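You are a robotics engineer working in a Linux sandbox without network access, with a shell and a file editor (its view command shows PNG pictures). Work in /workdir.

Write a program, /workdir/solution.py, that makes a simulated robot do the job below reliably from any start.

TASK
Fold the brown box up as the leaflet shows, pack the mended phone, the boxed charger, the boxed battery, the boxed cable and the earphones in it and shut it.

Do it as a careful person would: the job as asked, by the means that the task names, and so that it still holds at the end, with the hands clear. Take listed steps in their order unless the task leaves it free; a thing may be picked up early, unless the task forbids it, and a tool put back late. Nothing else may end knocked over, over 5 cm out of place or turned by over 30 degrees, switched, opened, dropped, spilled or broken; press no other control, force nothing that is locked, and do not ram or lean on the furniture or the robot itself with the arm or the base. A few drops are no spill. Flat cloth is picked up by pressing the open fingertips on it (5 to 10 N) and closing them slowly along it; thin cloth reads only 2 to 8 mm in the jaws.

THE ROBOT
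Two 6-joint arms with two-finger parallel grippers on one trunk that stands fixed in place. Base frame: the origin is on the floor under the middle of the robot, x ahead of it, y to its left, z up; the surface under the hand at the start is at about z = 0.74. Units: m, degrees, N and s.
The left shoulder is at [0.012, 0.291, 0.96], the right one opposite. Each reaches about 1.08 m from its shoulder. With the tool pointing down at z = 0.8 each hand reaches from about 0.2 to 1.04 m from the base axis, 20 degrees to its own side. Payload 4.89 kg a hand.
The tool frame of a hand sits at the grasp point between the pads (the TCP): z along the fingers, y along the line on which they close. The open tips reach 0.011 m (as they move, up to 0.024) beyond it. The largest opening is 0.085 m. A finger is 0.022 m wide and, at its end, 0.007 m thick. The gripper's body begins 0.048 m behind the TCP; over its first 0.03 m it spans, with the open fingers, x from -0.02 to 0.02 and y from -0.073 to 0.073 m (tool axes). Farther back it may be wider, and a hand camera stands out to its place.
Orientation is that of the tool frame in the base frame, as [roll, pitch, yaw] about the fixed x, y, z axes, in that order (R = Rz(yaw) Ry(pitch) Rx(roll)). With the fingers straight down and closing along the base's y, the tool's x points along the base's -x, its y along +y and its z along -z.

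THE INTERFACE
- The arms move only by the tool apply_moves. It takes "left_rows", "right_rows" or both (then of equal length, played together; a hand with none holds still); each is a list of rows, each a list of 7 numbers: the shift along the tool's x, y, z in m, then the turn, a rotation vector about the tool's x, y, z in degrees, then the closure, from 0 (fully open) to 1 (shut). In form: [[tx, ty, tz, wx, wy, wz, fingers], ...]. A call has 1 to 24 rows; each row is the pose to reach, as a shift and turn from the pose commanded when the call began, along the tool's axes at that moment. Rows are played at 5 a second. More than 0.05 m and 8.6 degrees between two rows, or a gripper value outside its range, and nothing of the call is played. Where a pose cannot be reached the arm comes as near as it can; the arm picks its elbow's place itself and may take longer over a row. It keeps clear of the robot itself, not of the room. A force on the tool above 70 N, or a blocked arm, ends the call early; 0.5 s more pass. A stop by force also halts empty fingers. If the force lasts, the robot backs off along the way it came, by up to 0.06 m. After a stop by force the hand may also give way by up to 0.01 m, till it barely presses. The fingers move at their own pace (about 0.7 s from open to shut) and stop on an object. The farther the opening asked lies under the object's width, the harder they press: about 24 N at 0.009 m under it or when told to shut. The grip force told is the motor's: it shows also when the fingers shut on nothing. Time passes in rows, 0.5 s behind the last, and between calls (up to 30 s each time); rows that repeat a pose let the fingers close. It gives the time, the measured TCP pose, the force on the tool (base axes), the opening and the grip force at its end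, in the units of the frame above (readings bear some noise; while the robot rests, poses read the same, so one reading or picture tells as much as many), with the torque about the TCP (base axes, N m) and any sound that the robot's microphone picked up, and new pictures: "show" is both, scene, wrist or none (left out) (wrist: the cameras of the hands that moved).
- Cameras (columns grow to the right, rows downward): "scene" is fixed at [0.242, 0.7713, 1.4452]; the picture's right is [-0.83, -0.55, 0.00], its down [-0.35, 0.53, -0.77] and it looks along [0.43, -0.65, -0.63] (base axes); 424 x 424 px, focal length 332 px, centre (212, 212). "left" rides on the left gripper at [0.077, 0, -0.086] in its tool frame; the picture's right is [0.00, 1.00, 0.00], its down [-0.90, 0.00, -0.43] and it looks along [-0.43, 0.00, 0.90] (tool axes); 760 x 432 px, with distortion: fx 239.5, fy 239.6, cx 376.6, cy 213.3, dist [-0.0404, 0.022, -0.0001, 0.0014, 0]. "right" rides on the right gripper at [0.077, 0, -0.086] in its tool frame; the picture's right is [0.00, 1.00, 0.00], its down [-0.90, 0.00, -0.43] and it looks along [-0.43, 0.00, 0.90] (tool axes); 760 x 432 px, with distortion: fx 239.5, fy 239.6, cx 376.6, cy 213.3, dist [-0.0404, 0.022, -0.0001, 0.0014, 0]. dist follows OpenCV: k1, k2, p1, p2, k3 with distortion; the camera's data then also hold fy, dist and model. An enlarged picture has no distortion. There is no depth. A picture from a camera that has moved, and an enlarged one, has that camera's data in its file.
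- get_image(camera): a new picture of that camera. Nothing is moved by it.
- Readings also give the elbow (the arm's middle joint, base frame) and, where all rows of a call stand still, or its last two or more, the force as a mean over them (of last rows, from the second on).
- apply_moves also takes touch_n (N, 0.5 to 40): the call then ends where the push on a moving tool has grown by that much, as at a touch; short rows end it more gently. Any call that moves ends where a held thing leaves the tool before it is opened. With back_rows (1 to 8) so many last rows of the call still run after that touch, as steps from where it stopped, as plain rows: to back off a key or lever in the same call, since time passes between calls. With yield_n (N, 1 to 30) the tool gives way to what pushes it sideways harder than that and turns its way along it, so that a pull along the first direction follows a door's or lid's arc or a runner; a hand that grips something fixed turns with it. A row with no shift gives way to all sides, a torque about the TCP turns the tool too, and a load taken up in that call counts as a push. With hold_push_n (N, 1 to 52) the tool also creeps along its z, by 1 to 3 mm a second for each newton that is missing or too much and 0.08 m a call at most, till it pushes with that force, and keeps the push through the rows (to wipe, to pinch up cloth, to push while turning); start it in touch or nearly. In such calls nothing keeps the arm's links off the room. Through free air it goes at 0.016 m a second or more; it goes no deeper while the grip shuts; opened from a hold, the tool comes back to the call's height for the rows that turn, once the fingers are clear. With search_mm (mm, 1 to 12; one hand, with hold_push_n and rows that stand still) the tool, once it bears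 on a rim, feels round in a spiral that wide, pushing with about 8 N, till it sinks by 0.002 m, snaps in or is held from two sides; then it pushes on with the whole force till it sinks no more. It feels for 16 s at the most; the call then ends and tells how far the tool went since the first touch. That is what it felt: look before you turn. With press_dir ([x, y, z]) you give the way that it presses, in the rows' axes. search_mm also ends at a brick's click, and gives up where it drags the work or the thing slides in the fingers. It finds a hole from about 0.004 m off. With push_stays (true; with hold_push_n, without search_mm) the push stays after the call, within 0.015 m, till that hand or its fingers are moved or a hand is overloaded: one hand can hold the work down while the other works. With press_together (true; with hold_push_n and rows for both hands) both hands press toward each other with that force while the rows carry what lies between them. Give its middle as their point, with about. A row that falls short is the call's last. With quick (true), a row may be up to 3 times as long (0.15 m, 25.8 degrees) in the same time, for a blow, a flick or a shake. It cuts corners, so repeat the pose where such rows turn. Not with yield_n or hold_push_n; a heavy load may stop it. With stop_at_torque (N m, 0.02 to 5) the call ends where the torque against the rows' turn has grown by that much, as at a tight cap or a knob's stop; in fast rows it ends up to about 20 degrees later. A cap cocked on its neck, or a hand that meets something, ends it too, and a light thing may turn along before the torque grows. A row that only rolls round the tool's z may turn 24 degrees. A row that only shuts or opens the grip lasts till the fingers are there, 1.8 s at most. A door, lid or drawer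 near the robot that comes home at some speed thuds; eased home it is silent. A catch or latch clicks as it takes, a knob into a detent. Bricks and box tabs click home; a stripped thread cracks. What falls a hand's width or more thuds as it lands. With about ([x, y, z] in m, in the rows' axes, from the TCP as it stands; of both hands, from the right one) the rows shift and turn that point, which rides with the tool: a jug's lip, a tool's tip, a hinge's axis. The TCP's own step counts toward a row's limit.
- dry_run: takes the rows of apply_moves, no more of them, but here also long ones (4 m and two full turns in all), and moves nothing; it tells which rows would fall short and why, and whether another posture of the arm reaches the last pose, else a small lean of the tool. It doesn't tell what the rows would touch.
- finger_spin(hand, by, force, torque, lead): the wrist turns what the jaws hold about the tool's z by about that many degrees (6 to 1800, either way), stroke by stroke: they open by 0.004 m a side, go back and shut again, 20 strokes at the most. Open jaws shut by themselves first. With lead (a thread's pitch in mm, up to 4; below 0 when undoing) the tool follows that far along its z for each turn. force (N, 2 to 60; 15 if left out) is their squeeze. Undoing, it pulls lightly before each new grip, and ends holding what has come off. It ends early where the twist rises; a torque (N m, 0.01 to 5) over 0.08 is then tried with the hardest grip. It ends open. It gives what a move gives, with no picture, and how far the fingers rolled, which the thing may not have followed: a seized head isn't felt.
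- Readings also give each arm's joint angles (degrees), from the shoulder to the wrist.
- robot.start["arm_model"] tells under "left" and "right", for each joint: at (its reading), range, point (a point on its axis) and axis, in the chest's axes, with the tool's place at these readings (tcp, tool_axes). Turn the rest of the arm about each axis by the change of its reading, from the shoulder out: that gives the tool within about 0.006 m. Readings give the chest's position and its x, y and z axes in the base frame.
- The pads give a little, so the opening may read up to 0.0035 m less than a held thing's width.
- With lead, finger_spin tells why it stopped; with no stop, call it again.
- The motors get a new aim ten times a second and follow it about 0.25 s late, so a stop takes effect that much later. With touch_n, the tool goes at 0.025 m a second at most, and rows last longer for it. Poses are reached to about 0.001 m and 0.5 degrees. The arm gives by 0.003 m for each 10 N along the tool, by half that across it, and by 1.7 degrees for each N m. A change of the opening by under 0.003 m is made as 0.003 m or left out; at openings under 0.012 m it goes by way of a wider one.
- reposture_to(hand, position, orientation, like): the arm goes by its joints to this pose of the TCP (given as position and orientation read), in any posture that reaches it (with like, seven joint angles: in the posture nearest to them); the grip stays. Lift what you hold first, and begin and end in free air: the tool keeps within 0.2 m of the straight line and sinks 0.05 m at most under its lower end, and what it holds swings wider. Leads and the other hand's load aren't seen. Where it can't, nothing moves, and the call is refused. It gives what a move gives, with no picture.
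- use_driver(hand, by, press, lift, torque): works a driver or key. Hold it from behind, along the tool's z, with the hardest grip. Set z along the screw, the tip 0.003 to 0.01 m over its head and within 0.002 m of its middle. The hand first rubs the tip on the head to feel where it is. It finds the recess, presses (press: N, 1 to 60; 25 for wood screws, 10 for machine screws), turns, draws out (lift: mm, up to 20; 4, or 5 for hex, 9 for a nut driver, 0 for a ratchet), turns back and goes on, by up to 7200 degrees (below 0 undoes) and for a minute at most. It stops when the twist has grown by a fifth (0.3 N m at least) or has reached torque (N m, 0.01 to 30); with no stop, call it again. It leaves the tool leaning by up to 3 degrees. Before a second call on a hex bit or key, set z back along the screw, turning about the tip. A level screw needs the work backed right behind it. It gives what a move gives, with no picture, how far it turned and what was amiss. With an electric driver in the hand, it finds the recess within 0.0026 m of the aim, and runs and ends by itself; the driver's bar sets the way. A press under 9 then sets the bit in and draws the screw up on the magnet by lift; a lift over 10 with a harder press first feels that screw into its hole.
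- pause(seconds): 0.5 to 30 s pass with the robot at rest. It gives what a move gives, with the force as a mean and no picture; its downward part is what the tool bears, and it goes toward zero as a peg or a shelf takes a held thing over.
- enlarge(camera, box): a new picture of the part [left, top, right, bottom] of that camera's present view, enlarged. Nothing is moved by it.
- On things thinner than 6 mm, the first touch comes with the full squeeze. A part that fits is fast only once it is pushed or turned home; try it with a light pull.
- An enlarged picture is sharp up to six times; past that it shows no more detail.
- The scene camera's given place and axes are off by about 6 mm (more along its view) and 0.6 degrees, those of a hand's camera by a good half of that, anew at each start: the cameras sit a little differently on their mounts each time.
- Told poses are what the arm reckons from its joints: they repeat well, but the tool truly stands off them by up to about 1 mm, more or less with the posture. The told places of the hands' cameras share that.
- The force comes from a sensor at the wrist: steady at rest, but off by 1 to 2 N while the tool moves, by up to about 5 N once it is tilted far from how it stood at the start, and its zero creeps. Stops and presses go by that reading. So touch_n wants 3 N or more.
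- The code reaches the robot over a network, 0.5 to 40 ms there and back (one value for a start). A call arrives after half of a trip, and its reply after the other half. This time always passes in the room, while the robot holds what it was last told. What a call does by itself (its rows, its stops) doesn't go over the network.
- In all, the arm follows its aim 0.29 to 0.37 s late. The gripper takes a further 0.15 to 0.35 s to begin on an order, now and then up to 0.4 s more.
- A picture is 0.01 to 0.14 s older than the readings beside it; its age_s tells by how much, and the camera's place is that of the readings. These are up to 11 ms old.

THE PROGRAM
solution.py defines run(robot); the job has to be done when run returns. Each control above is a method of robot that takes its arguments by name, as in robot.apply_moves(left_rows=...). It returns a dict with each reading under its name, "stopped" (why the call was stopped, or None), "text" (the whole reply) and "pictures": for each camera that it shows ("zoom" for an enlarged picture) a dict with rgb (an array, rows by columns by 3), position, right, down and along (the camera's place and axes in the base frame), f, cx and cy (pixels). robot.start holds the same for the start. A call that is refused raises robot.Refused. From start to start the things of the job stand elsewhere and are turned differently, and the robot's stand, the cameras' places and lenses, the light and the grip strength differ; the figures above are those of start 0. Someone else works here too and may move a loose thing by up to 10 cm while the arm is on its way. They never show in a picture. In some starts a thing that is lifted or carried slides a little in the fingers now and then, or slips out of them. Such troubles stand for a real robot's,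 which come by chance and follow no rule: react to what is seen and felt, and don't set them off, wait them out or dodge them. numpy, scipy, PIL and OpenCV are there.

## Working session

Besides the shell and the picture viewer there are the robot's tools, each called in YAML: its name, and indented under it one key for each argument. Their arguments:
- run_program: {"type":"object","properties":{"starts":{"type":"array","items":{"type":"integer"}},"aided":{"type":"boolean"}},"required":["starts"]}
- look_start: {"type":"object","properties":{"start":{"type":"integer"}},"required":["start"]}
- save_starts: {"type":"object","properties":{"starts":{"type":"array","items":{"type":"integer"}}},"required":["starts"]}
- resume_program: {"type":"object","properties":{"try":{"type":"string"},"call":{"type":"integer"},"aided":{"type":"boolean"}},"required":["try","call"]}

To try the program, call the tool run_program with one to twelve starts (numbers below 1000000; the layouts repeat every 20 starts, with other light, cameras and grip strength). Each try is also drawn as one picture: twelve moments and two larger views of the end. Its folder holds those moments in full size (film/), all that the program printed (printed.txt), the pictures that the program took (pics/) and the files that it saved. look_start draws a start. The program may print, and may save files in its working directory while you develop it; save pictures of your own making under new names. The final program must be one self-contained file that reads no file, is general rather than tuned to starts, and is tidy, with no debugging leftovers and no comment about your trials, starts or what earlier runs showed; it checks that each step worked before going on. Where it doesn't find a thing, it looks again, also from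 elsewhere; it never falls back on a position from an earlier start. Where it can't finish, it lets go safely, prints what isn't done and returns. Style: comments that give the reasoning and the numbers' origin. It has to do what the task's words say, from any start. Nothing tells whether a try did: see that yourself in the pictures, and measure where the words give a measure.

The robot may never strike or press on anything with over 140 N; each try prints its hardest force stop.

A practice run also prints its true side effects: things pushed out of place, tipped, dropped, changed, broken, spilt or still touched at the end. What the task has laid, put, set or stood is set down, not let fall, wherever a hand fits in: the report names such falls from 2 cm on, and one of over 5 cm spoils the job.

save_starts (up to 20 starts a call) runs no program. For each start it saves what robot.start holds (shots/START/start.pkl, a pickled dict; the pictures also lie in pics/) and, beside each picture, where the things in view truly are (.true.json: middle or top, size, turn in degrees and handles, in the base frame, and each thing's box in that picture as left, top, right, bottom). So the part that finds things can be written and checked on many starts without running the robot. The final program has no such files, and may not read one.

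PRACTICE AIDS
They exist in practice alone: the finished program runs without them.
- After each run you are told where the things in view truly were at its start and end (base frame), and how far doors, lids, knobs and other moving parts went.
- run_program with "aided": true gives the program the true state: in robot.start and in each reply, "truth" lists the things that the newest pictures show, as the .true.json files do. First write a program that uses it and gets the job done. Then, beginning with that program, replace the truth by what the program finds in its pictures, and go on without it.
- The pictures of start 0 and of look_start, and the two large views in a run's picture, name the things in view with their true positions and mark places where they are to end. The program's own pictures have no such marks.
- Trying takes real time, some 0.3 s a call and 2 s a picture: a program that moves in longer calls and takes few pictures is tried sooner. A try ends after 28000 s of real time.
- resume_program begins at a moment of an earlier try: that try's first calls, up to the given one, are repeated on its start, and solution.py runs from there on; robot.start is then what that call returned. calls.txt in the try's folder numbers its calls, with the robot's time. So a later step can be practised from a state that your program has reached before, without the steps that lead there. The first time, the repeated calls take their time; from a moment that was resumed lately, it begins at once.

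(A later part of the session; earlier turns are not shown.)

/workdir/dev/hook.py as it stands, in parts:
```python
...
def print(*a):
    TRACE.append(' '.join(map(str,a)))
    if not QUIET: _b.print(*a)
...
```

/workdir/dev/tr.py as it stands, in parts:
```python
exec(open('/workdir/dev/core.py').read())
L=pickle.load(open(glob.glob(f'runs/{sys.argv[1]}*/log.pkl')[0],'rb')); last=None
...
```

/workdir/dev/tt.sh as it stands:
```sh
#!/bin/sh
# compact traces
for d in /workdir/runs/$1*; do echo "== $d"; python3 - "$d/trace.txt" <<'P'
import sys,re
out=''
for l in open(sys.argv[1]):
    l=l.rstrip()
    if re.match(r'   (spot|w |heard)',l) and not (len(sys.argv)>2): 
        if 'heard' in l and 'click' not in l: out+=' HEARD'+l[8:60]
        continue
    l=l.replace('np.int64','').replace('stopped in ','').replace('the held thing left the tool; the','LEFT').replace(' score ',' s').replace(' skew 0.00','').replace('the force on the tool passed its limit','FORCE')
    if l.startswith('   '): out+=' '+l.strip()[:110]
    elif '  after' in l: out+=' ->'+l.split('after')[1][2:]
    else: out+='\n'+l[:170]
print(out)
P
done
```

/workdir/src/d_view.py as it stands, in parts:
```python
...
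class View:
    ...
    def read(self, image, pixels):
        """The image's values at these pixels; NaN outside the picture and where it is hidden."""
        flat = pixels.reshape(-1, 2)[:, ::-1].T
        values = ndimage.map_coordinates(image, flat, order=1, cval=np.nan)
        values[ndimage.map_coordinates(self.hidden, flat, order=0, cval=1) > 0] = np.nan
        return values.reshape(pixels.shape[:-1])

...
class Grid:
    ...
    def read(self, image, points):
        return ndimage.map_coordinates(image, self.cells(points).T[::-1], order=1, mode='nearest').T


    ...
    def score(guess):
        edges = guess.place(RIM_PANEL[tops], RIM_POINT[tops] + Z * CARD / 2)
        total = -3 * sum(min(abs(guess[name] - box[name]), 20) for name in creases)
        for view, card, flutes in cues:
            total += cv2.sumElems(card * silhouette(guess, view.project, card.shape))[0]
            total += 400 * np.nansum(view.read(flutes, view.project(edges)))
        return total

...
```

run_program:
  starts: [1,2,3,5,7,9,11,14,17,18]
  aided: true

```text
start 1: the program ran to its end; ended at 1400 s after 559 calls; force stops 0; side effects: none; picture: runs/077_start1/film.png
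truly, at the start (base frame, m): brown box middle [0.647, 0.351, 0.741], turned 31.0 degrees; mended phone middle [0.913, 0.196, 0.754], turned -158.0 degrees; brown box inside top [0.647, 0.352, 0.743], turned 31.0 degrees; boxed charger middle [0.966, 0.119, 0.758], turned -165.0 degrees; boxed battery middle [0.867, 0.085, 0.754], turned -156.0 degrees; boxed cable middle [0.995, 0.034, 0.755], turned -159.0 degrees; earphones middle [0.896, 0.0, 0.755], turned -167.0 degrees; brown box left side middle [0.532, 0.283, 0.741], turned to 0.0 degrees (shut 90.0, open 0.0); brown box left back ear middle [0.48, 0.372, 0.741], turned to 0.0 degrees (shut 90.0, open 0.0); brown box back wall middle [0.595, 0.441, 0.741], turned to -0.0 degrees (shut 90.0, open 0.0); brown box left front ear middle [0.586, 0.191, 0.741], turned to -0.0 degrees (shut 90.0, open 0.0); brown box left lid wing middle [0.436, 0.466, 0.741], turned to 0.0 degrees (shut 90.0, open 0.0); brown box front wall middle [0.7, 0.261, 0.741], turned to -0.0 degrees (shut 90.0, open 0.0); brown box lid middle [0.544, 0.526, 0.741], turned to 0.0 degrees (shut 90.0, open 0.0); brown box wall top middle [0.714, 0.239, 0.741], turned to -0.0 degrees (shut 90.0, open 0.0); brown box inner wall middle [0.726, 0.217, 0.741], turned to -0.0 degrees (shut 90.0, open 0.0)
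truly, at the end (base frame, m): brown box middle [0.713, 0.278, 0.741], turned 49.0 degrees; white plug middle [0.254, 0.775, 0.751], turned -45.0 degrees; mini computer middle [0.315, 0.876, 0.774], turned -45.0 degrees; white lead middle [0.155, 0.741, 0.749]; box folding leaflet middle [0.68, 0.902, 0.873], turned -62.0 degrees
truly, parts that move: brown box left side turns from 90 (shut) to 0 (open) degrees: 0 at the start, 0 to 160.2 on the way, 89.8 at the end; brown box left back ear turns from 90 (shut) to 0 (open) degrees: 0 at the start, -76.4 to 143.8 on the way, 90 at the end; brown box back wall turns from 90 (shut) to 0 (open) degrees: -0 at the start, -0.2 to 90.5 on the way, 90.5 at the end; brown box left front ear turns from 90 (shut) to 0 (open) degrees: -0 at the start, -76.5 to 144.9 on the way, 89.6 at the end; brown box left lid wing turns from 90 (shut) to 0 (open) degrees: 0 at the start, 0 to 103 on the way, 87.6 at the end; brown box front wall turns from 90 (shut) to 0 (open) degrees: -0 at the start, -0 to 90.7 on the way, 89.4 at the end; brown box lid turns from 90 (shut) to 0 (open) degrees: 0 at the start, -0.2 to 90.7 on the way, 90.7 at the end; brown box wall top turns from 90 (shut) to 0 (open) degrees: -0 at the start, -0 to 98.4 on the way, 94.8 at the end
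The box is folded, packed and shut.

start 2: the program ran to its end; ended at 1132 s after 465 calls; force stops 0; side effects: none; picture: runs/077_start2/film.png
truly, at the start (base frame, m): brown box middle [0.679, -0.011, 0.741], turned -93.0 degrees; mended phone middle [0.622, -0.313, 0.754], turned -98.0 degrees; brown box inside top [0.681, -0.011, 0.743], turned -93.0 degrees; boxed charger middle [0.715, -0.306, 0.758], turned -105.0 degrees; boxed battery middle [0.695, -0.409, 0.754], turned -96.0 degrees; boxed cable middle [0.803, -0.323, 0.755], turned -99.0 degrees; earphones middle [0.783, -0.426, 0.755], turned -107.0 degrees; brown box front wall middle [0.575, -0.006, 0.741], turned to -0.0 degrees (shut 90.0, open 0.0); brown box left side middle [0.685, 0.123, 0.741], turned to 0.0 degrees (shut 90.0, open 0.0); brown box wall top middle [0.549, -0.005, 0.741], turned to -0.0 degrees (shut 90.0, open 0.0); brown box left front ear middle [0.579, 0.128, 0.741], turned to -0.0 degrees (shut 90.0, open 0.0); brown box inner wall middle [0.524, -0.004, 0.741], turned to 0.0 degrees (shut 90.0, open 0.0); brown box back wall middle [0.783, -0.016, 0.741], turned to -0.0 degrees (shut 90.0, open 0.0); brown box left back ear middle [0.789, 0.118, 0.741], turned to 0.0 degrees (shut 90.0, open 0.0); brown box right side middle [0.673, -0.145, 0.741], turned to 0.0 degrees (shut 90.0, open 0.0); brown box right front ear middle [0.566, -0.14, 0.741], turned to -0.0 degrees (shut 90.0, open 0.0)
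truly, at the end (base frame, m): brown box middle [0.593, -0.025, 0.741], turned -116.0 degrees; brown box right side middle [0.544, -0.125, 0.764], turned to 90.0 degrees (shut 90.0, open 0.0); brown box right lid wing middle [0.548, -0.123, 0.767], turned to 87.6 degrees (shut 90.0, open 0.0); small black mat middle [0.709, -0.361, 0.743], turned -101.0 degrees; brown box wall top middle [0.523, 0.009, 0.786], turned to 93.6 degrees (shut 90.0, open 0.0); white plug middle [0.627, 0.619, 0.751], turned -90.0 degrees; brown box left side middle [0.642, 0.075, 0.764], turned to 90.1 degrees (shut 90.0, open 0.0); brown box left lid wing middle [0.643, 0.071, 0.767], turned to 87.7 degrees (shut 90.0, open 0.0); white lead middle [0.534, 0.665, 0.749]; brown box lid middle [0.597, -0.027, 0.784], turned to 91.2 degrees (shut 90.0, open 0.0); brown box front wall middle [0.52, 0.011, 0.764], turned to 89.4 degrees (shut 90.0, open 0.0); brown box inner wall middle [0.526, 0.008, 0.764], turned to 85.5 degrees (shut 90.0, open 0.0); brown box lid flap middle [0.533, 0.005, 0.764], turned to 101.5 degrees (shut 90.0, open 0.0)
truly, parts that move: brown box front wall turns from 90 (shut) to 0 (open) degrees: -0 at the start, -0 to 90.6 on the way, 89.4 at the end; brown box left side turns from 90 (shut) to 0 (open) degrees: 0 at the start, 0 to 159.6 on the way, 90.1 at the end; brown box wall top turns from 90 (shut) to 0 (open) degrees: -0 at the start, -0 to 98.5 on the way, 93.6 at the end; brown box left front ear turns from 90 (shut) to 0 (open) degrees: -0 at the start, -74.3 to 143 on the way, 89.6 at the end; brown box inner wall turns from 90 (shut) to 0 (open) degrees: 0 at the start, 0 to 110.3 on the way, 85.5 at the end; brown box back wall turns from 90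 (shut) to 0 (open) degrees: -0 at the start, -0.1 to 90.5 on the way, 90.5 at the end; brown box left back ear turns from 90 (shut) to 0 (open) degrees: 0 at the start, -74.3 to 145.3 on the way, 90 at the end; brown box right side turns from 90 (shut) to 0 (open) degrees: 0 at the start, 0 to 159.6 on the way, 90 at the end
The box is folded, packed and shut.

start 3: the program ran to its end; ended at 1007 s after 417 calls; force stops 0; side effects: none; picture: runs/077_start3/film.png
truly, at the start (base frame, m): brown box middle [0.484, -0.044, 0.741], turned -70.0 degrees; mended phone middle [0.697, -0.332, 0.754], turned 140.0 degrees; brown box inside top [0.485, -0.043, 0.743], turned -70.0 degrees; boxed charger middle [0.653, -0.415, 0.758], turned 133.0 degrees; boxed battery middle [0.577, -0.343, 0.754], turned 142.0 degrees; boxed cable middle [0.592, -0.48, 0.755], turned 139.0 degrees; earphones middle [0.515, -0.408, 0.755], turned 131.0 degrees; brown box back wall middle [0.582, -0.009, 0.741], turned to -0.0 degrees (shut 90.0, open 0.0); brown box right back ear middle [0.626, -0.135, 0.741], turned to 0.0 degrees (shut 90.0, open 0.0); brown box right side middle [0.529, -0.17, 0.741], turned to 0.0 degrees (shut 90.0, open 0.0); brown box lid middle [0.675, 0.024, 0.741], turned to 0.0 degrees (shut 90.0, open 0.0); brown box left back ear middle [0.536, 0.117, 0.741], turned to 0.0 degrees (shut 90.0, open 0.0); brown box right lid wing middle [0.72, -0.092, 0.741], turned to 0.0 degrees (shut 90.0, open 0.0); brown box left side middle [0.438, 0.082, 0.741], turned to 0.0 degrees (shut 90.0, open 0.0); brown box front wall middle [0.385, -0.079, 0.741], turned to -0.0 degrees (shut 90.0, open 0.0); brown box left lid wing middle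 [0.636, 0.142, 0.741], turned to 0.0 degrees (shut 90.0, open 0.0)
truly, at the end (base frame, m): brown box middle [0.522, -0.039, 0.741], turned -72.0 degrees; brown box inside top [0.524, -0.039, 0.743], turned -72.0 degrees; small black mat middle [0.61, -0.381, 0.743], turned 137.0 degrees; white plug middle [0.527, 0.619, 0.751], turned -90.0 degrees; brown box right side middle [0.556, -0.146, 0.764], turned to 89.5 degrees (shut 90.0, open 0.0); brown box right lid wing middle [0.557, -0.141, 0.768], turned to 87.6 degrees (shut 90.0, open 0.0); white lead middle [0.433, 0.665, 0.749]; brown box wall top middle [0.447, -0.063, 0.787], turned to 88.0 degrees (shut 90.0, open 0.0); mini computer middle [0.642, 0.647, 0.774], turned -90.0 degrees; brown box front wall middle [0.444, -0.064, 0.764], turned to 89.3 degrees (shut 90.0, open 0.0); brown box inner wall middle [0.451, -0.062, 0.765], turned to 91.0 degrees (shut 90.0, open 0.0); brown box lid flap middle [0.458, -0.06, 0.765], turned to 100.9 degrees (shut 90.0, open 0.0); brown box lid middle [0.527, -0.038, 0.785], turned to 90.7 degrees (shut 90.0, open 0.0); white plug middle [0.527, 0.711, 0.751], turned -90.0 degrees; brown box left side middle [0.488, 0.067, 0.764], turned to 89.8 degrees (shut 90.0, open 0.0); brown box left lid wing middle [0.491, 0.064, 0.768], turned to 87.6 degrees (shut 90.0, open 0.0)
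truly, parts that move: brown box back wall turns from 90 (shut) to 0 (open) degrees: -0 at the start, -0.1 to 90.6 on the way, 90.5 at the end; brown box right back ear turns from 90 (shut) to 0 (open) degrees: 0 at the start, -75.7 to 142.7 on the way, 90.1 at the end; brown box right side turns from 90 (shut) to 0 (open) degrees: 0 at the start, 0 to 160 on the way, 89.5 at the end; brown box lid turns from 90 (shut) to 0 (open) degrees: 0 at the start, 0 to 90.7 on the way, 90.7 at the end; brown box left back ear turns from 90 (shut) to 0 (open) degrees: 0 at the start, -74.9 to 152.9 on the way, 90.1 at the end; brown box right lid wing turns from 90 (shut) to 0 (open) degrees: 0 at the start, 0 to 102.4 on the way, 87.6 at the end; brown box left side turns from 90 (shut) to 0 (open) degrees: 0 at the start, 0 to 159.7 on the way, 89.8 at the end; brown box front wall turns from 90 (shut) to 0 (open) degrees: -0 at the start, -0 to 90.7 on the way, 89.3 at the end
The box is folded, packed and shut.

start 5: the program ran to its end; ended at 1191 s after 496 calls; force stops 2, the hardest at 72 N; side effects: none; picture: runs/077_start5/film.png
truly, at the start (base frame, m): brown box middle [0.616, -0.017, 0.741], turned -66.0 degrees; mended phone middle [0.558, -0.322, 0.754], turned -109.0 degrees; brown box inside top [0.618, -0.017, 0.743], turned -66.0 degrees; boxed charger middle [0.651, -0.332, 0.758], turned -116.0 degrees; boxed battery middle [0.612, -0.429, 0.754], turned -107.0 degrees; boxed cable middle [0.735, -0.365, 0.755], turned -110.0 degrees; earphones middle [0.696, -0.462, 0.755], turned -118.0 degrees; brown box left side middle [0.562, 0.105, 0.741], turned to 0.0 degrees (shut 90.0, open 0.0); brown box front wall middle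 [0.521, -0.059, 0.741], turned to -0.0 degrees (shut 90.0, open 0.0); brown box left front ear middle [0.465, 0.062, 0.741], turned to -0.0 degrees (shut 90.0, open 0.0); brown box wall top middle [0.497, -0.07, 0.741], turned to -0.0 degrees (shut 90.0, open 0.0); brown box inner wall middle [0.474, -0.08, 0.741], turned to -0.0 degrees (shut 90.0, open 0.0); brown box back wall middle [0.712, 0.025, 0.741], turned to -0.0 degrees (shut 90.0, open 0.0); brown box left back ear middle [0.657, 0.147, 0.741], turned to 0.0 degrees (shut 90.0, open 0.0); brown box right side middle [0.671, -0.14, 0.741], turned to 0.0 degrees (shut 90.0, open 0.0); brown box right front ear middle [0.573, -0.183, 0.741], turned to -0.0 degrees (shut 90.0, open 0.0)
truly, at the end (base frame, m): brown box middle [0.662, -0.007, 0.742], turned -63.0 degrees; mended phone middle [0.558, -0.322, 0.754], turned -109.0 degrees; brown box inside top [0.664, -0.006, 0.743], turned -63.0 degrees; boxed charger middle [0.651, -0.332, 0.758], turned -116.0 degrees; boxed battery middle [0.612, -0.429, 0.754], turned -107.0 degrees; boxed cable middle [0.735, -0.365, 0.755], turned -110.0 degrees; earphones middle [0.696, -0.462, 0.755], turned -118.0 degrees; small black mat middle [0.635, -0.385, 0.743], turned -112.0 degrees; brown box right front ear middle [0.629, -0.118, 0.765], turned to 86.1 degrees (shut 90.0, open 0.0); brown box wall top middle [0.568, -0.056, 0.78], turned to 87.8 degrees (shut 90.0, open 0.0); brown box inner wall middle [0.587, -0.046, 0.793], turned to 8.8 degrees (shut 90.0, open 0.0); brown box front wall middle [0.577, -0.051, 0.76], turned to 52.6 degrees (shut 90.0, open 0.0); brown box left side middle [0.611, 0.093, 0.764], turned to 88.8 degrees (shut 90.0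, open 0.0); brown box left front ear middle [0.553, 0.031, 0.765], turned to 86.4 degrees (shut 90.0, open 0.0)
truly, parts that move: brown box left side turns from 90 (shut) to 0 (open) degrees: 0 at the start, 0 to 159.7 on the way, 88.8 at the end; brown box front wall turns from 90 (shut) to 0 (open) degrees: -0 at the start, -0 to 91.3 on the way, 52.6 at the end; brown box left front ear turns from 90 (shut) to 0 (open) degrees: -0 at the start, -74.8 to 143.8 on the way, 86.4 at the end; brown box wall top turns from 90 (shut) to 0 (open) degrees: -0 at the start, -0 to 149.9 on the way, 87.8 at the end; brown box inner wall turns from 90 (shut) to 0 (open) degrees: -0 at the start, -32.8 to 76.8 on the way, 8.8 at the end; brown box back wall turns from 90 (shut) to 0 (open) degrees: -0 at the start, -0 to 13.2 on the way, 0 at the end; brown box left back ear turns from 90 (shut) to 0 (open) degrees: 0 at the start, -74.8 to 146.8 on the way, 85.7 at the end; brown box right side turns from 90 (shut) to 0 (open) degrees: 0 at the start, 0 to 159.1 on the way, 88.4 at the end
Not done: folding it, packing it, shutting it

start 7: the program ran to its end; ended at 1378 s after 527 calls; force stops 0; side effects: none; picture: runs/077_start7/film.png
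truly, at the start (base frame, m): brown box middle [0.57, 0.38, 0.741], turned -63.0 degrees; mended phone middle [0.813, 0.176, 0.754], turned -91.0 degrees; brown box inside top [0.572, 0.38, 0.743], turned -63.0 degrees; boxed charger middle [0.905, 0.195, 0.758], turned -98.0 degrees; boxed battery middle [0.897, 0.09, 0.754], turned -89.0 degrees; boxed cable middle [0.994, 0.189, 0.755], turned -92.0 degrees; earphones middle [0.987, 0.084, 0.755], turned -100.0 degrees; brown box back wall middle [0.663, 0.428, 0.741], turned to -0.0 degrees (shut 90.0, open 0.0); brown box left back ear middle [0.6, 0.546, 0.741], turned to 0.0 degrees (shut 90.0, open 0.0); brown box lid middle [0.751, 0.473, 0.741], turned to 0.0 degrees (shut 90.0, open 0.0); brown box left side middle [0.508, 0.499, 0.741], turned to 0.0 degrees (shut 90.0, open 0.0); brown box left lid wing middle [0.696, 0.585, 0.741], turned to 0.0 degrees (shut 90.0, open 0.0); brown box right back ear middle [0.724, 0.309, 0.741], turned to 0.0 degrees (shut 90.0, open 0.0); brown box right side middle [0.632, 0.261, 0.741], turned to 0.0 degrees (shut 90.0, open 0.0); brown box front wall middle [0.478, 0.332, 0.741], turned to -0.0 degrees (shut 90.0, open 0.0); brown box right lid wing middle [0.81, 0.364, 0.741], turned to 0.0 degrees (shut 90.0, open 0.0)
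truly, at the end (base frame, m): box folding leaflet middle [0.553, 0.886, 0.873], turned -48.0 degrees; white plug middle [0.183, 0.846, 0.751], turned -45.0 degrees; mini computer middle [0.244, 0.947, 0.774], turned -45.0 degrees; brown box wall top middle [0.529, 0.414, 0.787], turned to 89.1 degrees (shut 90.0, open 0.0); brown box front wall middle [0.526, 0.416, 0.764], turned to 89.3 degrees (shut 90.0, open 0.0); brown box inner wall middle [0.532, 0.412, 0.765], turned to 90.0 degrees (shut 90.0, open 0.0); brown box lid flap middle [0.538, 0.409, 0.766], turned to 100.5 degrees (shut 90.0, open 0.0); white lead middle [0.084, 0.812, 0.749]; white plug middle [0.118, 0.911, 0.751], turned -45.0 degrees; brown box left side middle [0.653, 0.47, 0.764], turned to 89.2 degrees (shut 90.0, open 0.0)
truly, parts that move: brown box back wall turns from 90 (shut) to 0 (open) degrees: -0 at the start, -0.5 to 90.6 on the way, 90.5 at the end; brown box left back ear turns from 90 (shut) to 0 (open) degrees: 0 at the start, -74.5 to 139.2 on the way, 89.5 at the end; brown box lid turns from 90 (shut) to 0 (open) degrees: 0 at the start, 0 to 90.5 on the way, 90.5 at the end; brown box left side turns from 90 (shut) to 0 (open) degrees: 0 at the start, 0 to 159.6 on the way, 89.2 at the end; brown box left lid wing turns from 90 (shut) to 0 (open) degrees: 0 at the start, 0 to 102 on the way, 87.5 at the end; brown box right back ear turns from 90 (shut) to 0 (open) degrees: 0 at the start, -36.4 to 142 on the way, 90 at the end; brown box right side turns from 90 (shut) to 0 (open) degrees: 0 at the start, 0 to 158.9 on the way, 89.4 at the end; brown box front wall turns from 90 (shut) to 0 (open) degrees: -0 at the start, -0 to 90.7 on the way, 89.3 at the end
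The box is folded, packed and shut.

start 9: the program ran to its end; ended at 1054 s after 428 calls; force stops 0; side effects: none; picture: runs/077_start9/film.png
truly, at the start (base frame, m): brown box middle [0.569, -0.119, 0.741], turned -79.0 degrees; mended phone middle [0.535, -0.551, 0.754], turned -22.0 degrees; brown box inside top [0.571, -0.118, 0.743], turned -79.0 degrees; boxed charger middle [0.549, -0.459, 0.758], turned -29.0 degrees; boxed battery middle [0.645, -0.502, 0.754], turned -20.0 degrees; boxed cable middle [0.587, -0.377, 0.755], turned -23.0 degrees; earphones middle [0.682, -0.42, 0.755], turned -31.0 degrees; brown box front wall middle [0.467, -0.139, 0.741], turned to -0.0 degrees (shut 90.0, open 0.0); brown box wall top middle [0.441, -0.144, 0.741], turned to -0.0 degrees (shut 90.0, open 0.0); brown box left front ear middle [0.438, -0.008, 0.741], turned to -0.0 degrees (shut 90.0, open 0.0); brown box inner wall middle [0.416, -0.149, 0.741], turned to 0.0 degrees (shut 90.0, open 0.0); brown box left side middle [0.543, 0.013, 0.741], turned to 0.0 degrees (shut 90.0, open 0.0); brown box right front ear middle [0.49, -0.271, 0.741], turned to -0.0 degrees (shut 90.0, open 0.0); brown box back wall middle [0.671, -0.098, 0.741], turned to -0.0 degrees (shut 90.0, open 0.0); brown box left back ear middle [0.645, 0.033, 0.741], turned to 0.0 degrees (shut 90.0, open 0.0); brown box right side middle [0.595, -0.25, 0.741], turned to 0.0 degrees (shut 90.0, open 0.0)
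truly, at the end (base frame, m): brown box middle [0.547, -0.117, 0.741], turned -82.0 degrees; brown box inside top [0.548, -0.116, 0.743], turned -82.0 degrees; small black mat middle [0.601, -0.477, 0.743], turned -25.0 degrees; white plug middle [0.527, 0.519, 0.751], turned -90.0 degrees; brown box right side middle [0.562, -0.227, 0.764], turned to 89.6 degrees (shut 90.0, open 0.0); brown box right lid wing middle [0.563, -0.223, 0.767], turned to 87.6 degrees (shut 90.0, open 0.0); white lead middle [0.433, 0.565, 0.749]; brown box left side middle [0.531, -0.006, 0.764], turned to 89.9 degrees (shut 90.0, open 0.0); brown box left lid wing middle [0.534, -0.01, 0.767], turned to 87.6 degrees (shut 90.0, open 0.0); mini computer middle [0.642, 0.547, 0.774], turned -90.0 degrees; box folding leaflet middle [0.819, 0.329, 0.873], turned -91.0 degrees; brown box wall top middle [0.469, -0.127, 0.787], turned to 89.8 degrees (shut 90.0, open 0.0); white plug middle [0.527, 0.611, 0.751], turned -90.0 degrees
truly, parts that move: brown box front wall turns from 90 (shut) to 0 (open) degrees: -0 at the start, -0 to 90.7 on the way, 89.3 at the end; brown box wall top turns from 90 (shut) to 0 (open) degrees: -0 at the start, -0 to 98.2 on the way, 89.8 at the end; brown box left front ear turns from 90 (shut) to 0 (open) degrees: -0 at the start, -74.6 to 143.9 on the way, 89.6 at the end; brown box inner wall turns from 90 (shut) to 0 (open) degrees: 0 at the start, 0 to 110.3 on the way, 89.3 at the end; brown box left side turns from 90 (shut) to 0 (open) degrees: 0 at the start, 0 to 159.6 on the way, 89.9 at the end; brown box right front ear turns from 90 (shut) to 0 (open) degrees: -0 at the start, -74.4 to 144 on the way, 89.6 at the end; brown box back wall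 turns from 90 (shut) to 0 (open) degrees: -0 at the start, -0.1 to 90.6 on the way, 90.5 at the end; brown box left back ear turns from 90 (shut) to 0 (open) degrees: 0 at the start, -74.6 to 143.7 on the way, 90 at the end
The box is folded, packed and shut.

start 11: the program ran to its end; ended at 1471 s after 650 calls; force stops 0; side effects: none; picture: runs/077_start11/film.png
truly, at the start (base frame, m): brown box middle [0.656, -0.038, 0.741], turned -106.0 degrees; mended phone middle [0.697, -0.319, 0.754], turned -171.0 degrees; brown box inside top [0.658, -0.039, 0.743], turned -106.0 degrees; boxed charger middle [0.731, -0.406, 0.758], turned -178.0 degrees; boxed battery middle [0.626, -0.416, 0.754], turned -169.0 degrees; boxed cable middle [0.74, -0.496, 0.755], turned -172.0 degrees; earphones middle [0.635, -0.506, 0.755], turned 180.0 degrees; small black mat middle [0.677, -0.416, 0.743], turned -174.0 degrees; brown box wall top middle [0.531, -0.002, 0.741], turned to -0.0 degrees (shut 90.0, open 0.0); brown box front wall middle [0.556, -0.009, 0.741], turned to -0.0 degrees (shut 90.0, open 0.0); brown box inner wall middle [0.507, 0.005, 0.741], turned to 0.0 degrees (shut 90.0, open 0.0); brown box left front ear middle [0.591, 0.12, 0.741], turned to -0.0 degrees (shut 90.0, open 0.0); brown box left side middle [0.693, 0.091, 0.741], turned to 0.0 degrees (shut 90.0, open 0.0); brown box right front ear middle [0.517, -0.138, 0.741], turned to -0.0 degrees (shut 90.0, open 0.0); brown box right side middle [0.619, -0.167, 0.741], turned to 0.0 degrees (shut 90.0, open 0.0); brown box back wall middle [0.757, -0.067, 0.741], turned to -0.0 degrees (shut 90.0, open 0.0)
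truly, at the end (base frame, m): brown box middle [0.621, 0.002, 0.741], turned -114.0 degrees; mended phone middle [0.674, 0.018, 0.751], turned -110.0 degrees; brown box inside top [0.623, 0.001, 0.743], turned -114.0 degrees; boxed charger middle [0.605, 0.007, 0.755], turned -114.0 degrees; boxed battery middle [0.579, -0.055, 0.751], turned -114.0 degrees; boxed cable middle [0.63, 0.066, 0.752], turned -115.0 degrees; earphones middle [0.641, -0.054, 0.752], turned 145.0 degrees; small black mat middle [0.677, -0.416, 0.743], turned -174.0 degrees; brown box left front ear middle [0.582, 0.114, 0.768], turned to 84.8 degrees (shut 90.0, open 0.0); brown box right lid wing middle [0.688, -0.155, 0.851], turned to 58.9 degrees (shut 90.0, open 0.0); white lead middle [0.533, 0.615, 0.749]; white plug middle [0.627, 0.569, 0.751], turned -90.0 degrees; brown box wall top middle [0.52, 0.046, 0.779], turned to 51.7 degrees (shut 90.0, open 0.0); brown box inner wall middle [0.54, 0.038, 0.79], turned to 58.3 degrees (shut 90.0, open 0.0); brown box front wall middle [0.533, 0.041, 0.759], turned to 49.4 degrees (shut 90.0, open 0.0); brown box left side middle [0.668, 0.107, 0.764], turned to 80.4 degrees (shut 90.0, open 0.0)
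truly, parts that move: brown box wall top turns from 90 (shut) to 0 (open) degrees: -0 at the start, -0 to 98.3 on the way, 51.7 at the end; brown box front wall turns from 90 (shut) to 0 (open) degrees: -0 at the start, -0 to 90.6 on the way, 49.4 at the end; brown box inner wall turns from 90 (shut) to 0 (open) degrees: 0 at the start, 0 to 106.9 on the way, 58.3 at the end; brown box left front ear turns from 90 (shut) to 0 (open) degrees: -0 at the start, -74 to 145.3 on the way, 84.8 at the end; brown box left side turns from 90 (shut) to 0 (open) degrees: 0 at the start, 0 to 159.4 on the way, 80.4 at the end; brown box right front ear turns from 90 (shut) to 0 (open) degrees: -0 at the start, -74 to 144.7 on the way, 84.6 at the end; brown box right side turns from 90 (shut) to 0 (open) degrees: 0 at the start, 0 to 159.5 on the way, 79.8 at the end; brown box back wall turns from 90 (shut) to 0 (open) degrees: -0 at the start, -0.1 to 62 on the way, 40.7 at the end
Not done: shutting it

start 14: the program ran to its end; ended at 992 s after 403 calls; force stops 0; side effects: none; picture: runs/077_start14/film.png
truly, at the start (base frame, m): brown box middle [0.47, -0.106, 0.741], turned -72.0 degrees; mended phone middle [0.542, -0.35, 0.754], turned -129.0 degrees; brown box inside top [0.472, -0.105, 0.743], turned -72.0 degrees; boxed charger middle [0.625, -0.392, 0.758], turned -136.0 degrees; boxed battery middle [0.555, -0.469, 0.754], turned -127.0 degrees; boxed cable middle [0.692, -0.452, 0.755], turned -130.0 degrees; earphones middle [0.622, -0.53, 0.755], turned -138.0 degrees; brown box left side middle [0.429, 0.022, 0.741], turned to 0.0 degrees (shut 90.0, open 0.0); brown box back wall middle [0.57, -0.074, 0.741], turned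 to -0.0 degrees (shut 90.0, open 0.0); brown box front wall middle [0.371, -0.137, 0.741], turned to -0.0 degrees (shut 90.0, open 0.0); brown box left back ear middle [0.528, 0.054, 0.741], turned to 0.0 degrees (shut 90.0, open 0.0); brown box wall top middle [0.346, -0.145, 0.741], turned to -0.0 degrees (shut 90.0, open 0.0); brown box left front ear middle [0.328, -0.011, 0.741], turned to -0.0 degrees (shut 90.0, open 0.0); brown box inner wall middle [0.322, -0.153, 0.741], turned to -0.0 degrees (shut 90.0, open 0.0); brown box right side middle [0.511, -0.233, 0.741], turned to 0.0 degrees (shut 90.0, open 0.0); brown box lid middle [0.664, -0.044, 0.741], turned to 0.0 degrees (shut 90.0, open 0.0)
truly, at the end (base frame, m): brown box middle [0.473, -0.112, 0.741], turned -70.0 degrees; brown box inside top [0.475, -0.111, 0.743], turned -70.0 degrees; small black mat middle [0.592, -0.436, 0.743], turned -132.0 degrees; brown box right side middle [0.511, -0.217, 0.764], turned to 89.9 degrees (shut 90.0, open 0.0); brown box right lid wing middle [0.512, -0.212, 0.766], turned to 87.6 degrees (shut 90.0, open 0.0); white plug middle [0.527, 0.569, 0.751], turned -90.0 degrees; brown box wall top middle [0.399, -0.138, 0.787], turned to 87.7 degrees (shut 90.0, open 0.0); white lead middle [0.433, 0.615, 0.749]; brown box front wall middle [0.396, -0.14, 0.764], turned to 89.3 degrees (shut 90.0, open 0.0); brown box inner wall middle [0.403, -0.137, 0.765], turned to 91.4 degrees (shut 90.0, open 0.0); brown box lid middle [0.478, -0.11, 0.783], turned to 92.1 degrees (shut 90.0, open 0.0); mini computer middle [0.642, 0.597, 0.774], turned -90.0 degrees; white plug middle [0.527, 0.661, 0.751], turned -90.0 degrees; brown box back wall middle [0.55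, -0.084, 0.764], turned to 90.5 degrees (shut 90.0, open 0.0)
truly, parts that move: brown box left side turns from 90 (shut) to 0 (open) degrees: 0 at the start, 0 to 159.9 on the way, 89.4 at the end; brown box back wall turns from 90 (shut) to 0 (open) degrees: -0 at the start, -0.1 to 90.5 on the way, 90.5 at the end; brown box front wall turns from 90 (shut) to 0 (open) degrees: -0 at the start, -0 to 90.6 on the way, 89.3 at the end; brown box left back ear turns from 90 (shut) to 0 (open) degrees: 0 at the start, -75.5 to 141.2 on the way, 90 at the end; brown box wall top turns from 90 (shut) to 0 (open) degrees: -0 at the start, -0 to 98.3 on the way, 87.7 at the end; brown box left front ear turns from 90 (shut) to 0 (open) degrees: -0 at the start, -75.6 to 147.7 on the way, 89.6 at the end; brown box inner wall turns from 90 (shut) to 0 (open) degrees: -0 at the start, -0 to 109.6 on the way, 91.4 at the end; brown box right side turns from 90 (shut) to 0 (open) degrees: 0 at the start, 0 to 160 on the way, 89.9 at the end
The box is folded, packed and shut.

start 17: the program ran to its end; ended at 1096 s after 442 calls; force stops 0; side effects: none; picture: runs/077_start17/film.png
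truly, at the start (base frame, m): brown box middle [0.551, 0.032, 0.741], turned -104.0 degrees; mended phone middle [0.744, -0.255, 0.754], turned 163.0 degrees; brown box inside top [0.553, 0.032, 0.743], turned -104.0 degrees; boxed charger middle [0.736, -0.348, 0.758], turned 156.0 degrees; boxed battery middle [0.638, -0.312, 0.754], turned 165.0 degrees; boxed cable middle [0.705, -0.433, 0.755], turned 162.0 degrees; earphones middle [0.606, -0.396, 0.755], turned 154.0 degrees; brown box back wall middle [0.652, 0.006, 0.741], turned to -0.0 degrees (shut 90.0, open 0.0); brown box left back ear middle [0.685, 0.136, 0.741], turned to 0.0 degrees (shut 90.0, open 0.0); brown box left side middle [0.585, 0.162, 0.741], turned to 0.0 degrees (shut 90.0, open 0.0); brown box lid middle [0.748, -0.019, 0.741], turned to 0.0 degrees (shut 90.0, open 0.0); brown box left lid wing middle [0.782, 0.101, 0.741], turned to 0.0 degrees (shut 90.0, open 0.0); brown box front wall middle [0.45, 0.058, 0.741], turned to -0.0 degrees (shut 90.0, open 0.0); brown box right back ear middle [0.618, -0.123, 0.741], turned to 0.0 degrees (shut 90.0, open 0.0); brown box right side middle [0.518, -0.098, 0.741], turned to 0.0 degrees (shut 90.0, open 0.0); brown box left front ear middle [0.481, 0.189, 0.741], turned to -0.0 degrees (shut 90.0, open 0.0)
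truly, at the end (base frame, m): brown box middle [0.579, 0.033, 0.741], turned -106.0 degrees; white plug middle [0.577, 0.619, 0.751], turned -90.0 degrees; small black mat middle [0.683, -0.334, 0.743], turned 160.0 degrees; white lead middle [0.483, 0.665, 0.749]; brown box right side middle [0.548, -0.074, 0.764], turned to 90.0 degrees (shut 90.0, open 0.0); brown box right lid wing middle [0.551, -0.071, 0.767], turned to 87.6 degrees (shut 90.0, open 0.0); brown box left side middle [0.61, 0.14, 0.764], turned to 89.6 degrees (shut 90.0, open 0.0); brown box left lid wing middle [0.611, 0.136, 0.767], turned to 87.6 degrees (shut 90.0, open 0.0); mini computer middle [0.692, 0.647, 0.774], turned -90.0 degrees; white plug middle [0.577, 0.711, 0.751], turned -90.0 degrees; brown box wall top middle [0.503, 0.055, 0.787], turned to 85.8 degrees (shut 90.0, open 0.0)
truly, parts that move: brown box back wall turns from 90 (shut) to 0 (open) degrees: -0 at the start, -0.1 to 90.5 on the way, 90.5 at the end; brown box left back ear turns from 90 (shut) to 0 (open) degrees: 0 at the start, -75.4 to 142.2 on the way, 90 at the end; brown box left side turns from 90 (shut) to 0 (open) degrees: 0 at the start, 0 to 159.9 on the way, 89.6 at the end; brown box lid turns from 90 (shut) to 0 (open) degrees: 0 at the start, -0.3 to 91.1 on the way, 91.1 at the end; brown box left lid wing turns from 90 (shut) to 0 (open) degrees: 0 at the start, 0 to 102.1 on the way, 87.6 at the end; brown box front wall turns from 90 (shut) to 0 (open) degrees: -0 at the start, -0 to 90.6 on the way, 89.4 at the end; brown box right back ear turns from 90 (shut) to 0 (open) degrees: 0 at the start, -75.2 to 147 on the way, 89.3 at the end; brown box right side turns from 90 (shut) to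 0 (open) degrees: 0 at the start, 0 to 159.8 on the way, 90 at the end
The box is folded, packed and shut.

start 18: the program ran to its end; ended at 1236 s after 530 calls; force stops 0; side effects: none; picture: runs/077_start18/film.png
truly, at the start (base frame, m): brown box middle [0.635, -0.011, 0.741], turned -79.0 degrees; mended phone middle [0.791, -0.365, 0.754], turned 104.0 degrees; brown box inside top [0.636, -0.011, 0.743], turned -79.0 degrees; boxed charger middle [0.707, -0.406, 0.758], turned 97.0 degrees; boxed battery middle [0.687, -0.303, 0.754], turned 106.0 degrees; boxed cable middle [0.618, -0.423, 0.755], turned 103.0 degrees; earphones middle [0.599, -0.32, 0.755], turned 95.0 degrees; brown box left front ear middle [0.504, 0.1, 0.741], turned to -0.0 degrees (shut 90.0, open 0.0); brown box left side middle [0.609, 0.121, 0.741], turned to 0.0 degrees (shut 90.0, open 0.0); brown box front wall middle [0.532, -0.031, 0.741], turned to -0.0 degrees (shut 90.0, open 0.0); brown box wall top middle [0.507, -0.036, 0.741], turned to -0.0 degrees (shut 90.0, open 0.0); brown box inner wall middle [0.482, -0.04, 0.741], turned to -0.0 degrees (shut 90.0, open 0.0); small black mat middle [0.692, -0.353, 0.743], turned 101.0 degrees; brown box left back ear middle [0.711, 0.14, 0.741], turned to 0.0 degrees (shut 90.0, open 0.0); brown box back wall middle [0.737, 0.009, 0.741], turned to -0.0 degrees (shut 90.0, open 0.0); brown box right front ear middle [0.555, -0.163, 0.741], turned to -0.0 degrees (shut 90.0, open 0.0)
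truly, at the end (base frame, m): brown box middle [0.611, 0.016, 0.741], turned -102.0 degrees; mended phone middle [0.648, -0.033, 0.751], turned 78.0 degrees; brown box inside top [0.613, 0.016, 0.743], turned -102.0 degrees; boxed charger middle [0.609, 0.082, 0.755], turned 78.0 degrees; boxed battery middle [0.582, -0.046, 0.751], turned 78.0 degrees; boxed cable middle [0.595, 0.017, 0.752], turned 78.0 degrees; earphones middle [0.664, 0.047, 0.752], turned 84.0 degrees; brown box left front ear middle [0.551, 0.118, 0.769], turned to 86.4 degrees (shut 90.0, open 0.0); small black mat middle [0.692, -0.353, 0.743], turned 101.0 degrees; brown box right lid wing middle [0.705, -0.122, 0.853], turned to 59.7 degrees (shut 90.0, open 0.0); brown box left side middle [0.635, 0.129, 0.764], turned to 79.5 degrees (shut 90.0, open 0.0); brown box right side middle [0.587, -0.097, 0.764], turned to 79.3 degrees (shut 90.0, open 0.0); brown box right front ear middle [0.514, -0.053, 0.769], turned to 85.8 degrees (shut 90.0, open 0.0); brown box inner wall middle [0.521, 0.035, 0.788], turned to 60.3 degrees (shut 90.0, open 0.0); brown box wall top middle [0.5, 0.039, 0.777], turned to 52.4 degrees (shut 90.0, open 0.0); brown box front wall middle [0.515, 0.036, 0.757], turned to 44.7 degrees (shut 90.0, open 0.0)
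truly, parts that move: brown box left front ear turns from 90 (shut) to 0 (open) degrees: -0 at the start, -74.6 to 146.9 on the way, 86.4 at the end; brown box left side turns from 90 (shut) to 0 (open) degrees: 0 at the start, 0 to 159.7 on the way, 79.5 at the end; brown box front wall turns from 90 (shut) to 0 (open) degrees: -0 at the start, -0 to 90.7 on the way, 44.7 at the end; brown box wall top turns from 90 (shut) to 0 (open) degrees: -0 at the start, -0 to 98.4 on the way, 52.4 at the end; brown box inner wall turns from 90 (shut) to 0 (open) degrees: -0 at the start, -0 to 109.7 on the way, 60.3 at the end; brown box left back ear turns from 90 (shut) to 0 (open) degrees: 0 at the start, -74.6 to 144.5 on the way, 85.1 at the end; brown box back wall turns from 90 (shut) to 0 (open) degrees: -0 at the start, -0.1 to 80.3 on the way, 42.4 at the end; brown box right front ear turns from 90 (shut) to 0 (open) degrees: -0 at the start, -74.4 to 146.4 on the way, 85.8 at the end
Not done: shutting it
```

```bash
cd /workdir; dev/tt.sh 077_start5 | cut -c1-330 | head -24; dev/tt.sh 077_start11 | cut -c1-330 | sed -n '8,40p'; dev/tt.sh 077_start18 | cut -c1-300 | sed -n '8,14p'
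```

```text
== /workdir/runs/077_start5

finding the box #0
62 survey front [1. 0.] 0.436 wall -0.591 tall 1909 err=[0.2, -0.1],-0.2
folding it #31
62 #31 left side by left s30 v0 skew 0.11 pin (-35, -70) 25 lifted 12.1 shift -4.1 held 15.4 -> err=[0.8, 1.3],-0.1 ls=89/88 lfe=-38/-38 lbe=-40/-38
119 #52 right side by right s24 v1 skew 0.21 pin (58, 70) 25 lifted 12.8 shift -2.9 held 12.3 -> err=[0.4, -0.2],-0.4 rs=89/88 rfe=-37/-37 rbe=-37/-37 pinF31 d3
188 #76 right ears by right s36 v1 pin (58, 70) 25 -> err=[0.6, 0.2],-0.2 rs=90/89 rfe=85/85 rbe=86/84
246 #95 left ears by left s30 v0 pin (-35, -70) 25 -> err=[0.5, 1.0],-0.1 ls=90/89 lfe=82/84 lbe=94/86
335 #122 front wall by right s16 v2 skew 0.21 pin (58, 40) 38 lifted 15.1 shift -3.7 held 4.1 -> err=[0.7, 0.3],-0.2 fw=49/50 wt=42/42 iw=4/1 lbe=94/86 pinF30 d2
407 #147 inner wall by right s33 v0 pin (58, 40) 38
inner wall: the tabs stuck short of their slots -> err=[0.4, -0.4],-0.2 fw=51/50 wt=64/57 iw=34/42 lbe=94/86
455 #170 inner wall by right s29 v1 pin (35, 40) 25
inner wall: a move was refused: -0.14823529411764702 is not a number from 0 to 1 -> err=[0.9, 0.3],-0.2 fw=48/47 wt=76/88 iw=21/5 ls=90/77 lbe=94/86 rs=90/77
520 #197 inner wall by right s28 v2 pin (58, 40) 25
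inner wall: a move was refused: -0.03176470588235292 is not a number from 0 to 1 stop 574.0 row 5 (right hand): LEFT comma -> err=[0.5, -0.5],-0.3 fw=50/47 wt=82/88 iw=13/5 lbe=94/86
578 #225 inner wall by right s27 v3 pin (35, 40) 25 stop 632.6 row 2 (right hand): FORCE
inner wall: the right hand was stopped: row 2 (right hand): FORCE at 72 N (the readings are from after the stop); the commanded pose is now the measured one -> err=[0.4, -0.6],-0.1 fw=51/51 wt=75/88 iw=19/4 lbe=94/86
638 #253 inner wall by left s26 v4 pin (35, -40) 25 SHORT#255 r n22 F1 j[-6.1, -30.0, 0.0, 128.7, 100.1, 89.1, -26.2]
inner wall: the right hand was stopped: the arm fell short of its pose -> err=[-0.0, 1.8],-0.1 fw=51/51 wt=78/88 iw=17/4 lbe=94/86
folding it: the inner wall would not fold
folding it #263
664 #263 inner wall by right s24 v4 pin (58, 40) 25 stop 697.8 row 4 (right hand): LEFT comma stop 699.5 row 5 (right hand): LEFT comma stop 707.9 row 4 (right hand): FORCE
inner wall: the right hand was stopped: row 4 (right hand): FORCE at 70 N (the readings are from after the stop); the commanded pose is now the measured one -> err=[0.7, -0.6],-0.3 fw=51/51 wt=82/88 iw=13/4 lbe=94/86
179 #76 right ears by right s34 v1 pin (58, 40) 25 -> err=[0.8, -0.2],-0.1 rs=89/89 rfe=83/85 rbe=93/84
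237 #94 left ears by left s30 v0 pin (0, -70) 25 -> err=[0.7, 1.5],0.1 ls=90/89 lfe=74/85 lbe=88/85 rbe=93/84
322 #121 left ears by left s29 v1 pin (0, -40) 25 -> err=[0.6, 1.4],0.3 ls=91/89 lfe=84/85 lbe=93/85 rbe=93/84
375 #142 front wall by right s18 v0 skew 0.14 pin (35, 40) 38 lifted 15.3 shift -3.7 held 4.3 -> err=[1.1, -0.3],-0.2 fw=48/51 wt=43/42 iw=4/1 lbe=93/85 rbe=93/84
445 #167 inner wall by left s30 v0 pin (35, -40) 25 stop 497.6 row 5 (left hand): LEFT comman -> err=[-0.3, 1.3],0.2 fw=90/89 wt=89/70 iw=90/105 lbe=93/85 rbe=93/84
542 #212 right wing by right s29 v1 skew 0.04 pin (192, 70) 25 lifted 13.8 shift -1.3 held 4.7 -> err=[0.0, 0.5],-0.0 fw=90/52 wt=89/55 iw=90/63 lbe=93/85 rbe=93/84 rw=56/59
658 relocated [-61.   2.] 0 cpu 4 err=[-0.2, 1.2],0.0 fw=90/52 wt=89/55 iw=90/63 lbe=93/84 rbe=93/84
658 #253 left wing by left s28 v2 skew 0.10 pin (160, -70) 25 lifted 12.7 shift -0.9 held 5.6 -> err=[0.1, 0.2],0.3 fw=90/52 wt=89/55 iw=90/63 lbe=93/84 lw=58/59 rbe=93/84
717 #275 flap by right s15 v1 skew 0.18 pin (160, 40) 38 lifted 11.3 shift -3.2 held 3.8 -> err=[-0.3, 0.5],0.0 fw=90/52 wt=89/55 iw=90/63 f=105/101 lbe=93/84 rbe=93/84
795 #299 back wall by right s10 v0 pin (-35, 40) 25
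back wall: the box has been moved -> err=[-26.6, -0.6],-0.2 fw=90/52 wt=89/55 iw=90/63 bw=-7/0 l=6/-0 lbe=93/84 rbe=93/84
826 #314 back wall by left s22 v2 pin (-35, -70) 25
back wall: the finger that was to hold the box came down on something else
folding it: the box is not to be seen
folding it #334
867 #334 back wall by left s22 v2 pin (-35, -70) 25
back wall: the finger that was to hold the box came down on something else -> err=[0.3, 0.5],0.3 fw=90/52 wt=89/56 iw=90/63 bw=-2/-0 l=2/0 lbe=93/84 rbe=93/84
887 #346 back wall by right s-0 v0 pin (-35, 40) 25 -> err=[0.9, -0.9],-0.2 fw=90/52 wt=89/56 iw=90/62 bw=41/42 l=18/0 lbe=93/85 rbe=93/84
packing it #372
963 #374 mended phone right (1, -1, 0, 4) 20 t0 (46, 38, 270) s29
991 #390 boxed charger right (0, 1, 0, 4) 20 t0 (-18, 0, 270) s25
1021 #406 boxed battery right (1, -1, 0, (6)) 20 t0 (-18, -65, 270) s29
1053 #422 boxed cable right (1, -1, -12, 4) 20 t9 (-18, 65, 270) s11
1082 #438 earphones right (0, 1, -12, 4) 20 t0 (48, -44, 180) s5
shutting it #457 -> err=[3.5, -0.3],0.0 fw=90/50 wt=89/56 iw=90/62 bw=47/42 l=10/16 lbe=93/85 lw=58/59 rbe=93/84 rw=58/59 -> err=[0.6, -0.0],-0.1 fw=90/50 wt=89/52 iw=90/58 bw=41/40 l=32/32 f=92/99 ls=90/80 lw=59/59 rw=60/99 -> err=[0.9, -0.3],0.2 fw=90/50 wt=89/52 iw=90/58 bw=38/40 l=35/32 f=92/99 ls=90/80 lw=60/59 rs=90/80 rw=
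shutting it: the lid does not stay shut
shutting it #610 -> err=[0.7, 0.4],0.1 fw=90/49 wt=89/52 iw=90/58 bw=42/41 l=32/32 f=92/99 ls=90/80 lw=60/59 rs=90/80 rw=56/99
shutting it: the box is not to be seen
Not done: shutting it
179 #76 right ears by right s36 v1 pin (58, 70) 25 -> err=[-0.8, -1.1],0.2 rs=90/89 rfe=88/0 rbe=107/84
234 #94 left ears by left s30 v0 pin (0, -70) 25 -> err=[2.0, 0.3],0.0 ls=90/89 lfe=85/87 lbe=85/85 rbe=94/84
350 relocated [ 39. -39.] -0 cpu 2 err=[2.1, -0.4],0.0 rbe=94/84
374 relocated [20.  0.] -0 cpu 3 err=[2.8, -0.7],-0.0 rbe=94/84
374 #142 front wall by right s23 v2 skew 0.21 pin (58, 40) 25 lifted 15.3 shift -4.5 held 3.8 -> err=[0.3, -1.1],0.2 fw=50/51 wt=43/41 iw=5/3 rbe=94/84 pinF31 d3
448 #167 inner wall by right s38 v0 pin (58, 40) 25 -> err=[0.0, -0.4],-0.0 fw=89/90 wt=88/70 iw=90/107 rbe=94/84
506 #199 left wing by left s18 v2 skew 0.10 pin (160, -70) 25 lifted 13.3 shift -1.1 held 5.8 -> err=[1.2, -0.7],0.3 wt=88/70 iw=90/107 lw=55/58 rbe=94/84
```

```bash
cd /workdir && python3 - <<'P'
import pickle,glob,re,numpy as np
exec(open('dev/core.py').read())
for s in (1,2,3,7,9,14,17,11,18,5):
    d=f'runs/077_start{s}'; L=open(d+'/trace.txt').read().splitlines()
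    i=[k for k,l in enumerate(L) if ' inner wall by' in l][0]; j=[k for k in range(i,len(L)) if '  after' in L[k]][0]
    print(s,re.sub(r' score.*(v\d).*pin',r' \1',L[i]),[re.sub(r'\s+',' ',l)[:60] for l in L[i+1:j] if 'heard' in l],L[j].split('after')[1][:70], '| before:',[l for l in L[:i] if '  after' in l][-1].split('after')[1][:55])
P
cat dev/tr.py | head -30
```

```text
1 468 #175 inner wall by left v2 (35, 40) 38 []  l err=[3.7, 0.3],0.4 fw=49/52 wt=55/51 iw=-0/1 rbe=90/83 | before:  l err=[2.9, -0.9],0.1 fw=48/51 wt=43/44 iw=6/1 rbe=90/
2 400 #149 inner wall by left v0 (58, -40) 25 [' heard 423.6 click, click']  l err=[0.0, -0.6],0.0 fw=87/89 wt=8/89 iw=97/90 lfe=90/84 lbe=93/85 | before:  l err=[0.2, -0.5],-0.3 fw=49/51 wt=42/43 iw=6/3 lbe=93
3 404 #157 inner wall by right v0 (58, 40) 38 [' heard 441.1 click, click']  r err=[0.8, 0.1],0.1 fw=88/51 wt=86/88 iw=90/91 | before:  r err=[0.6, 0.2],0.2 fw=48/51 wt=44/41 iw=6/4
7 483 #167 inner wall by left v1 (58, 40) 38 [' heard 506.6 click, click']  l err=[1.0, 1.6],-0.5 fw=89/0 wt=86/89 iw=90/90 rfe=90/-36 | before:  l err=[1.6, 2.2],-0.1 fw=49/0 wt=42/43 iw=6/1 rfe=86/-
9 385 #146 inner wall by right v0 (35, 40) 25 [' heard 432.7 click, click']  r err=[1.7, -0.2],-0.4 fw=88/89 wt=104/90 iw=92/89 | before:  r err=[1.3, -0.0],-0.3 fw=46/51 wt=44/42 iw=7/4
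14 392 #148 inner wall by right v0 (35, 40) 25 [' heard 445.8 click, click']  r err=[1.2, 0.0],-0.2 fw=89/89 wt=88/88 iw=90/91 | before:  r err=[0.9, 0.5],0.0 fw=48/51 wt=43/39 iw=7/6
17 403 #154 inner wall by left v0 (35, -40) 25 [' heard 463.8 click, click']  l err=[-1.2, -0.3],-0.0 fw=89/89 wt=100/86 iw=88/93 | before:  r err=[1.1, -0.9],-0.2 fw=48/51 wt=44/42 iw=5/4 rfe=94
11 445 #167 inner wall by left v0 (35, -40) 25 []  l err=[-0.3, 1.3],0.2 fw=90/89 wt=89/70 iw=90/105 lbe=93/85 rbe=93/84 | before:  r err=[1.1, -0.3],-0.2 fw=48/51 wt=43/42 iw=4/1 lbe=93
18 448 #167 inner wall by right v0 (58, 40) 25 []  r err=[0.0, -0.4],-0.0 fw=89/90 wt=88/70 iw=90/107 rbe=94/84 | before:  r err=[0.3, -1.1],0.2 fw=50/51 wt=43/41 iw=5/3 rbe=94/
5 407 #147 inner wall by right v0 (58, 40) 38 []  r err=[0.4, -0.4],-0.2 fw=51/50 wt=64/57 iw=34/42 lbe=94/86 | before:  r err=[0.7, 0.3],-0.2 fw=49/50 wt=42/42 iw=4/1 lbe=94/
exec(open('/workdir/dev/core.py').read())
L=pickle.load(open(glob.glob(f'runs/{sys.argv[1]}*/log.pkl')[0],'rb')); last=None
for i,e in enumerate(L):
    T=e['truth']
    if 'brown box' not in T: continue
    T2={k:v for k,v in T.items() if 'pivot' not in v or v['stamp']==T['brown box']['stamp']}
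    tb=truebox(T2); b=Box(e['box'])
    if len(sys.argv)>2 and e['t']<float(sys.argv[2]): continue
    s=f"err {tb.local(b.world([0,0,0]))[:2].round()} {wrap(b['yaw']-tb['yaw']):.1f} "+' '.join(f"{n.split()[-1][:3]}{tb.local(np.array(T[n]['centre'])).round().astype(int).tolist()}{wrap(T[n]['yaw']-tb['yaw']):.0f}" for n in KINDS if n in T and abs(tb.local(np.array(T[n]['centre']))[:2]).max()<120)
    if s!=last: print(i,e['t'],e['camera'][0],e['by'][-1],s)
    last=s
```

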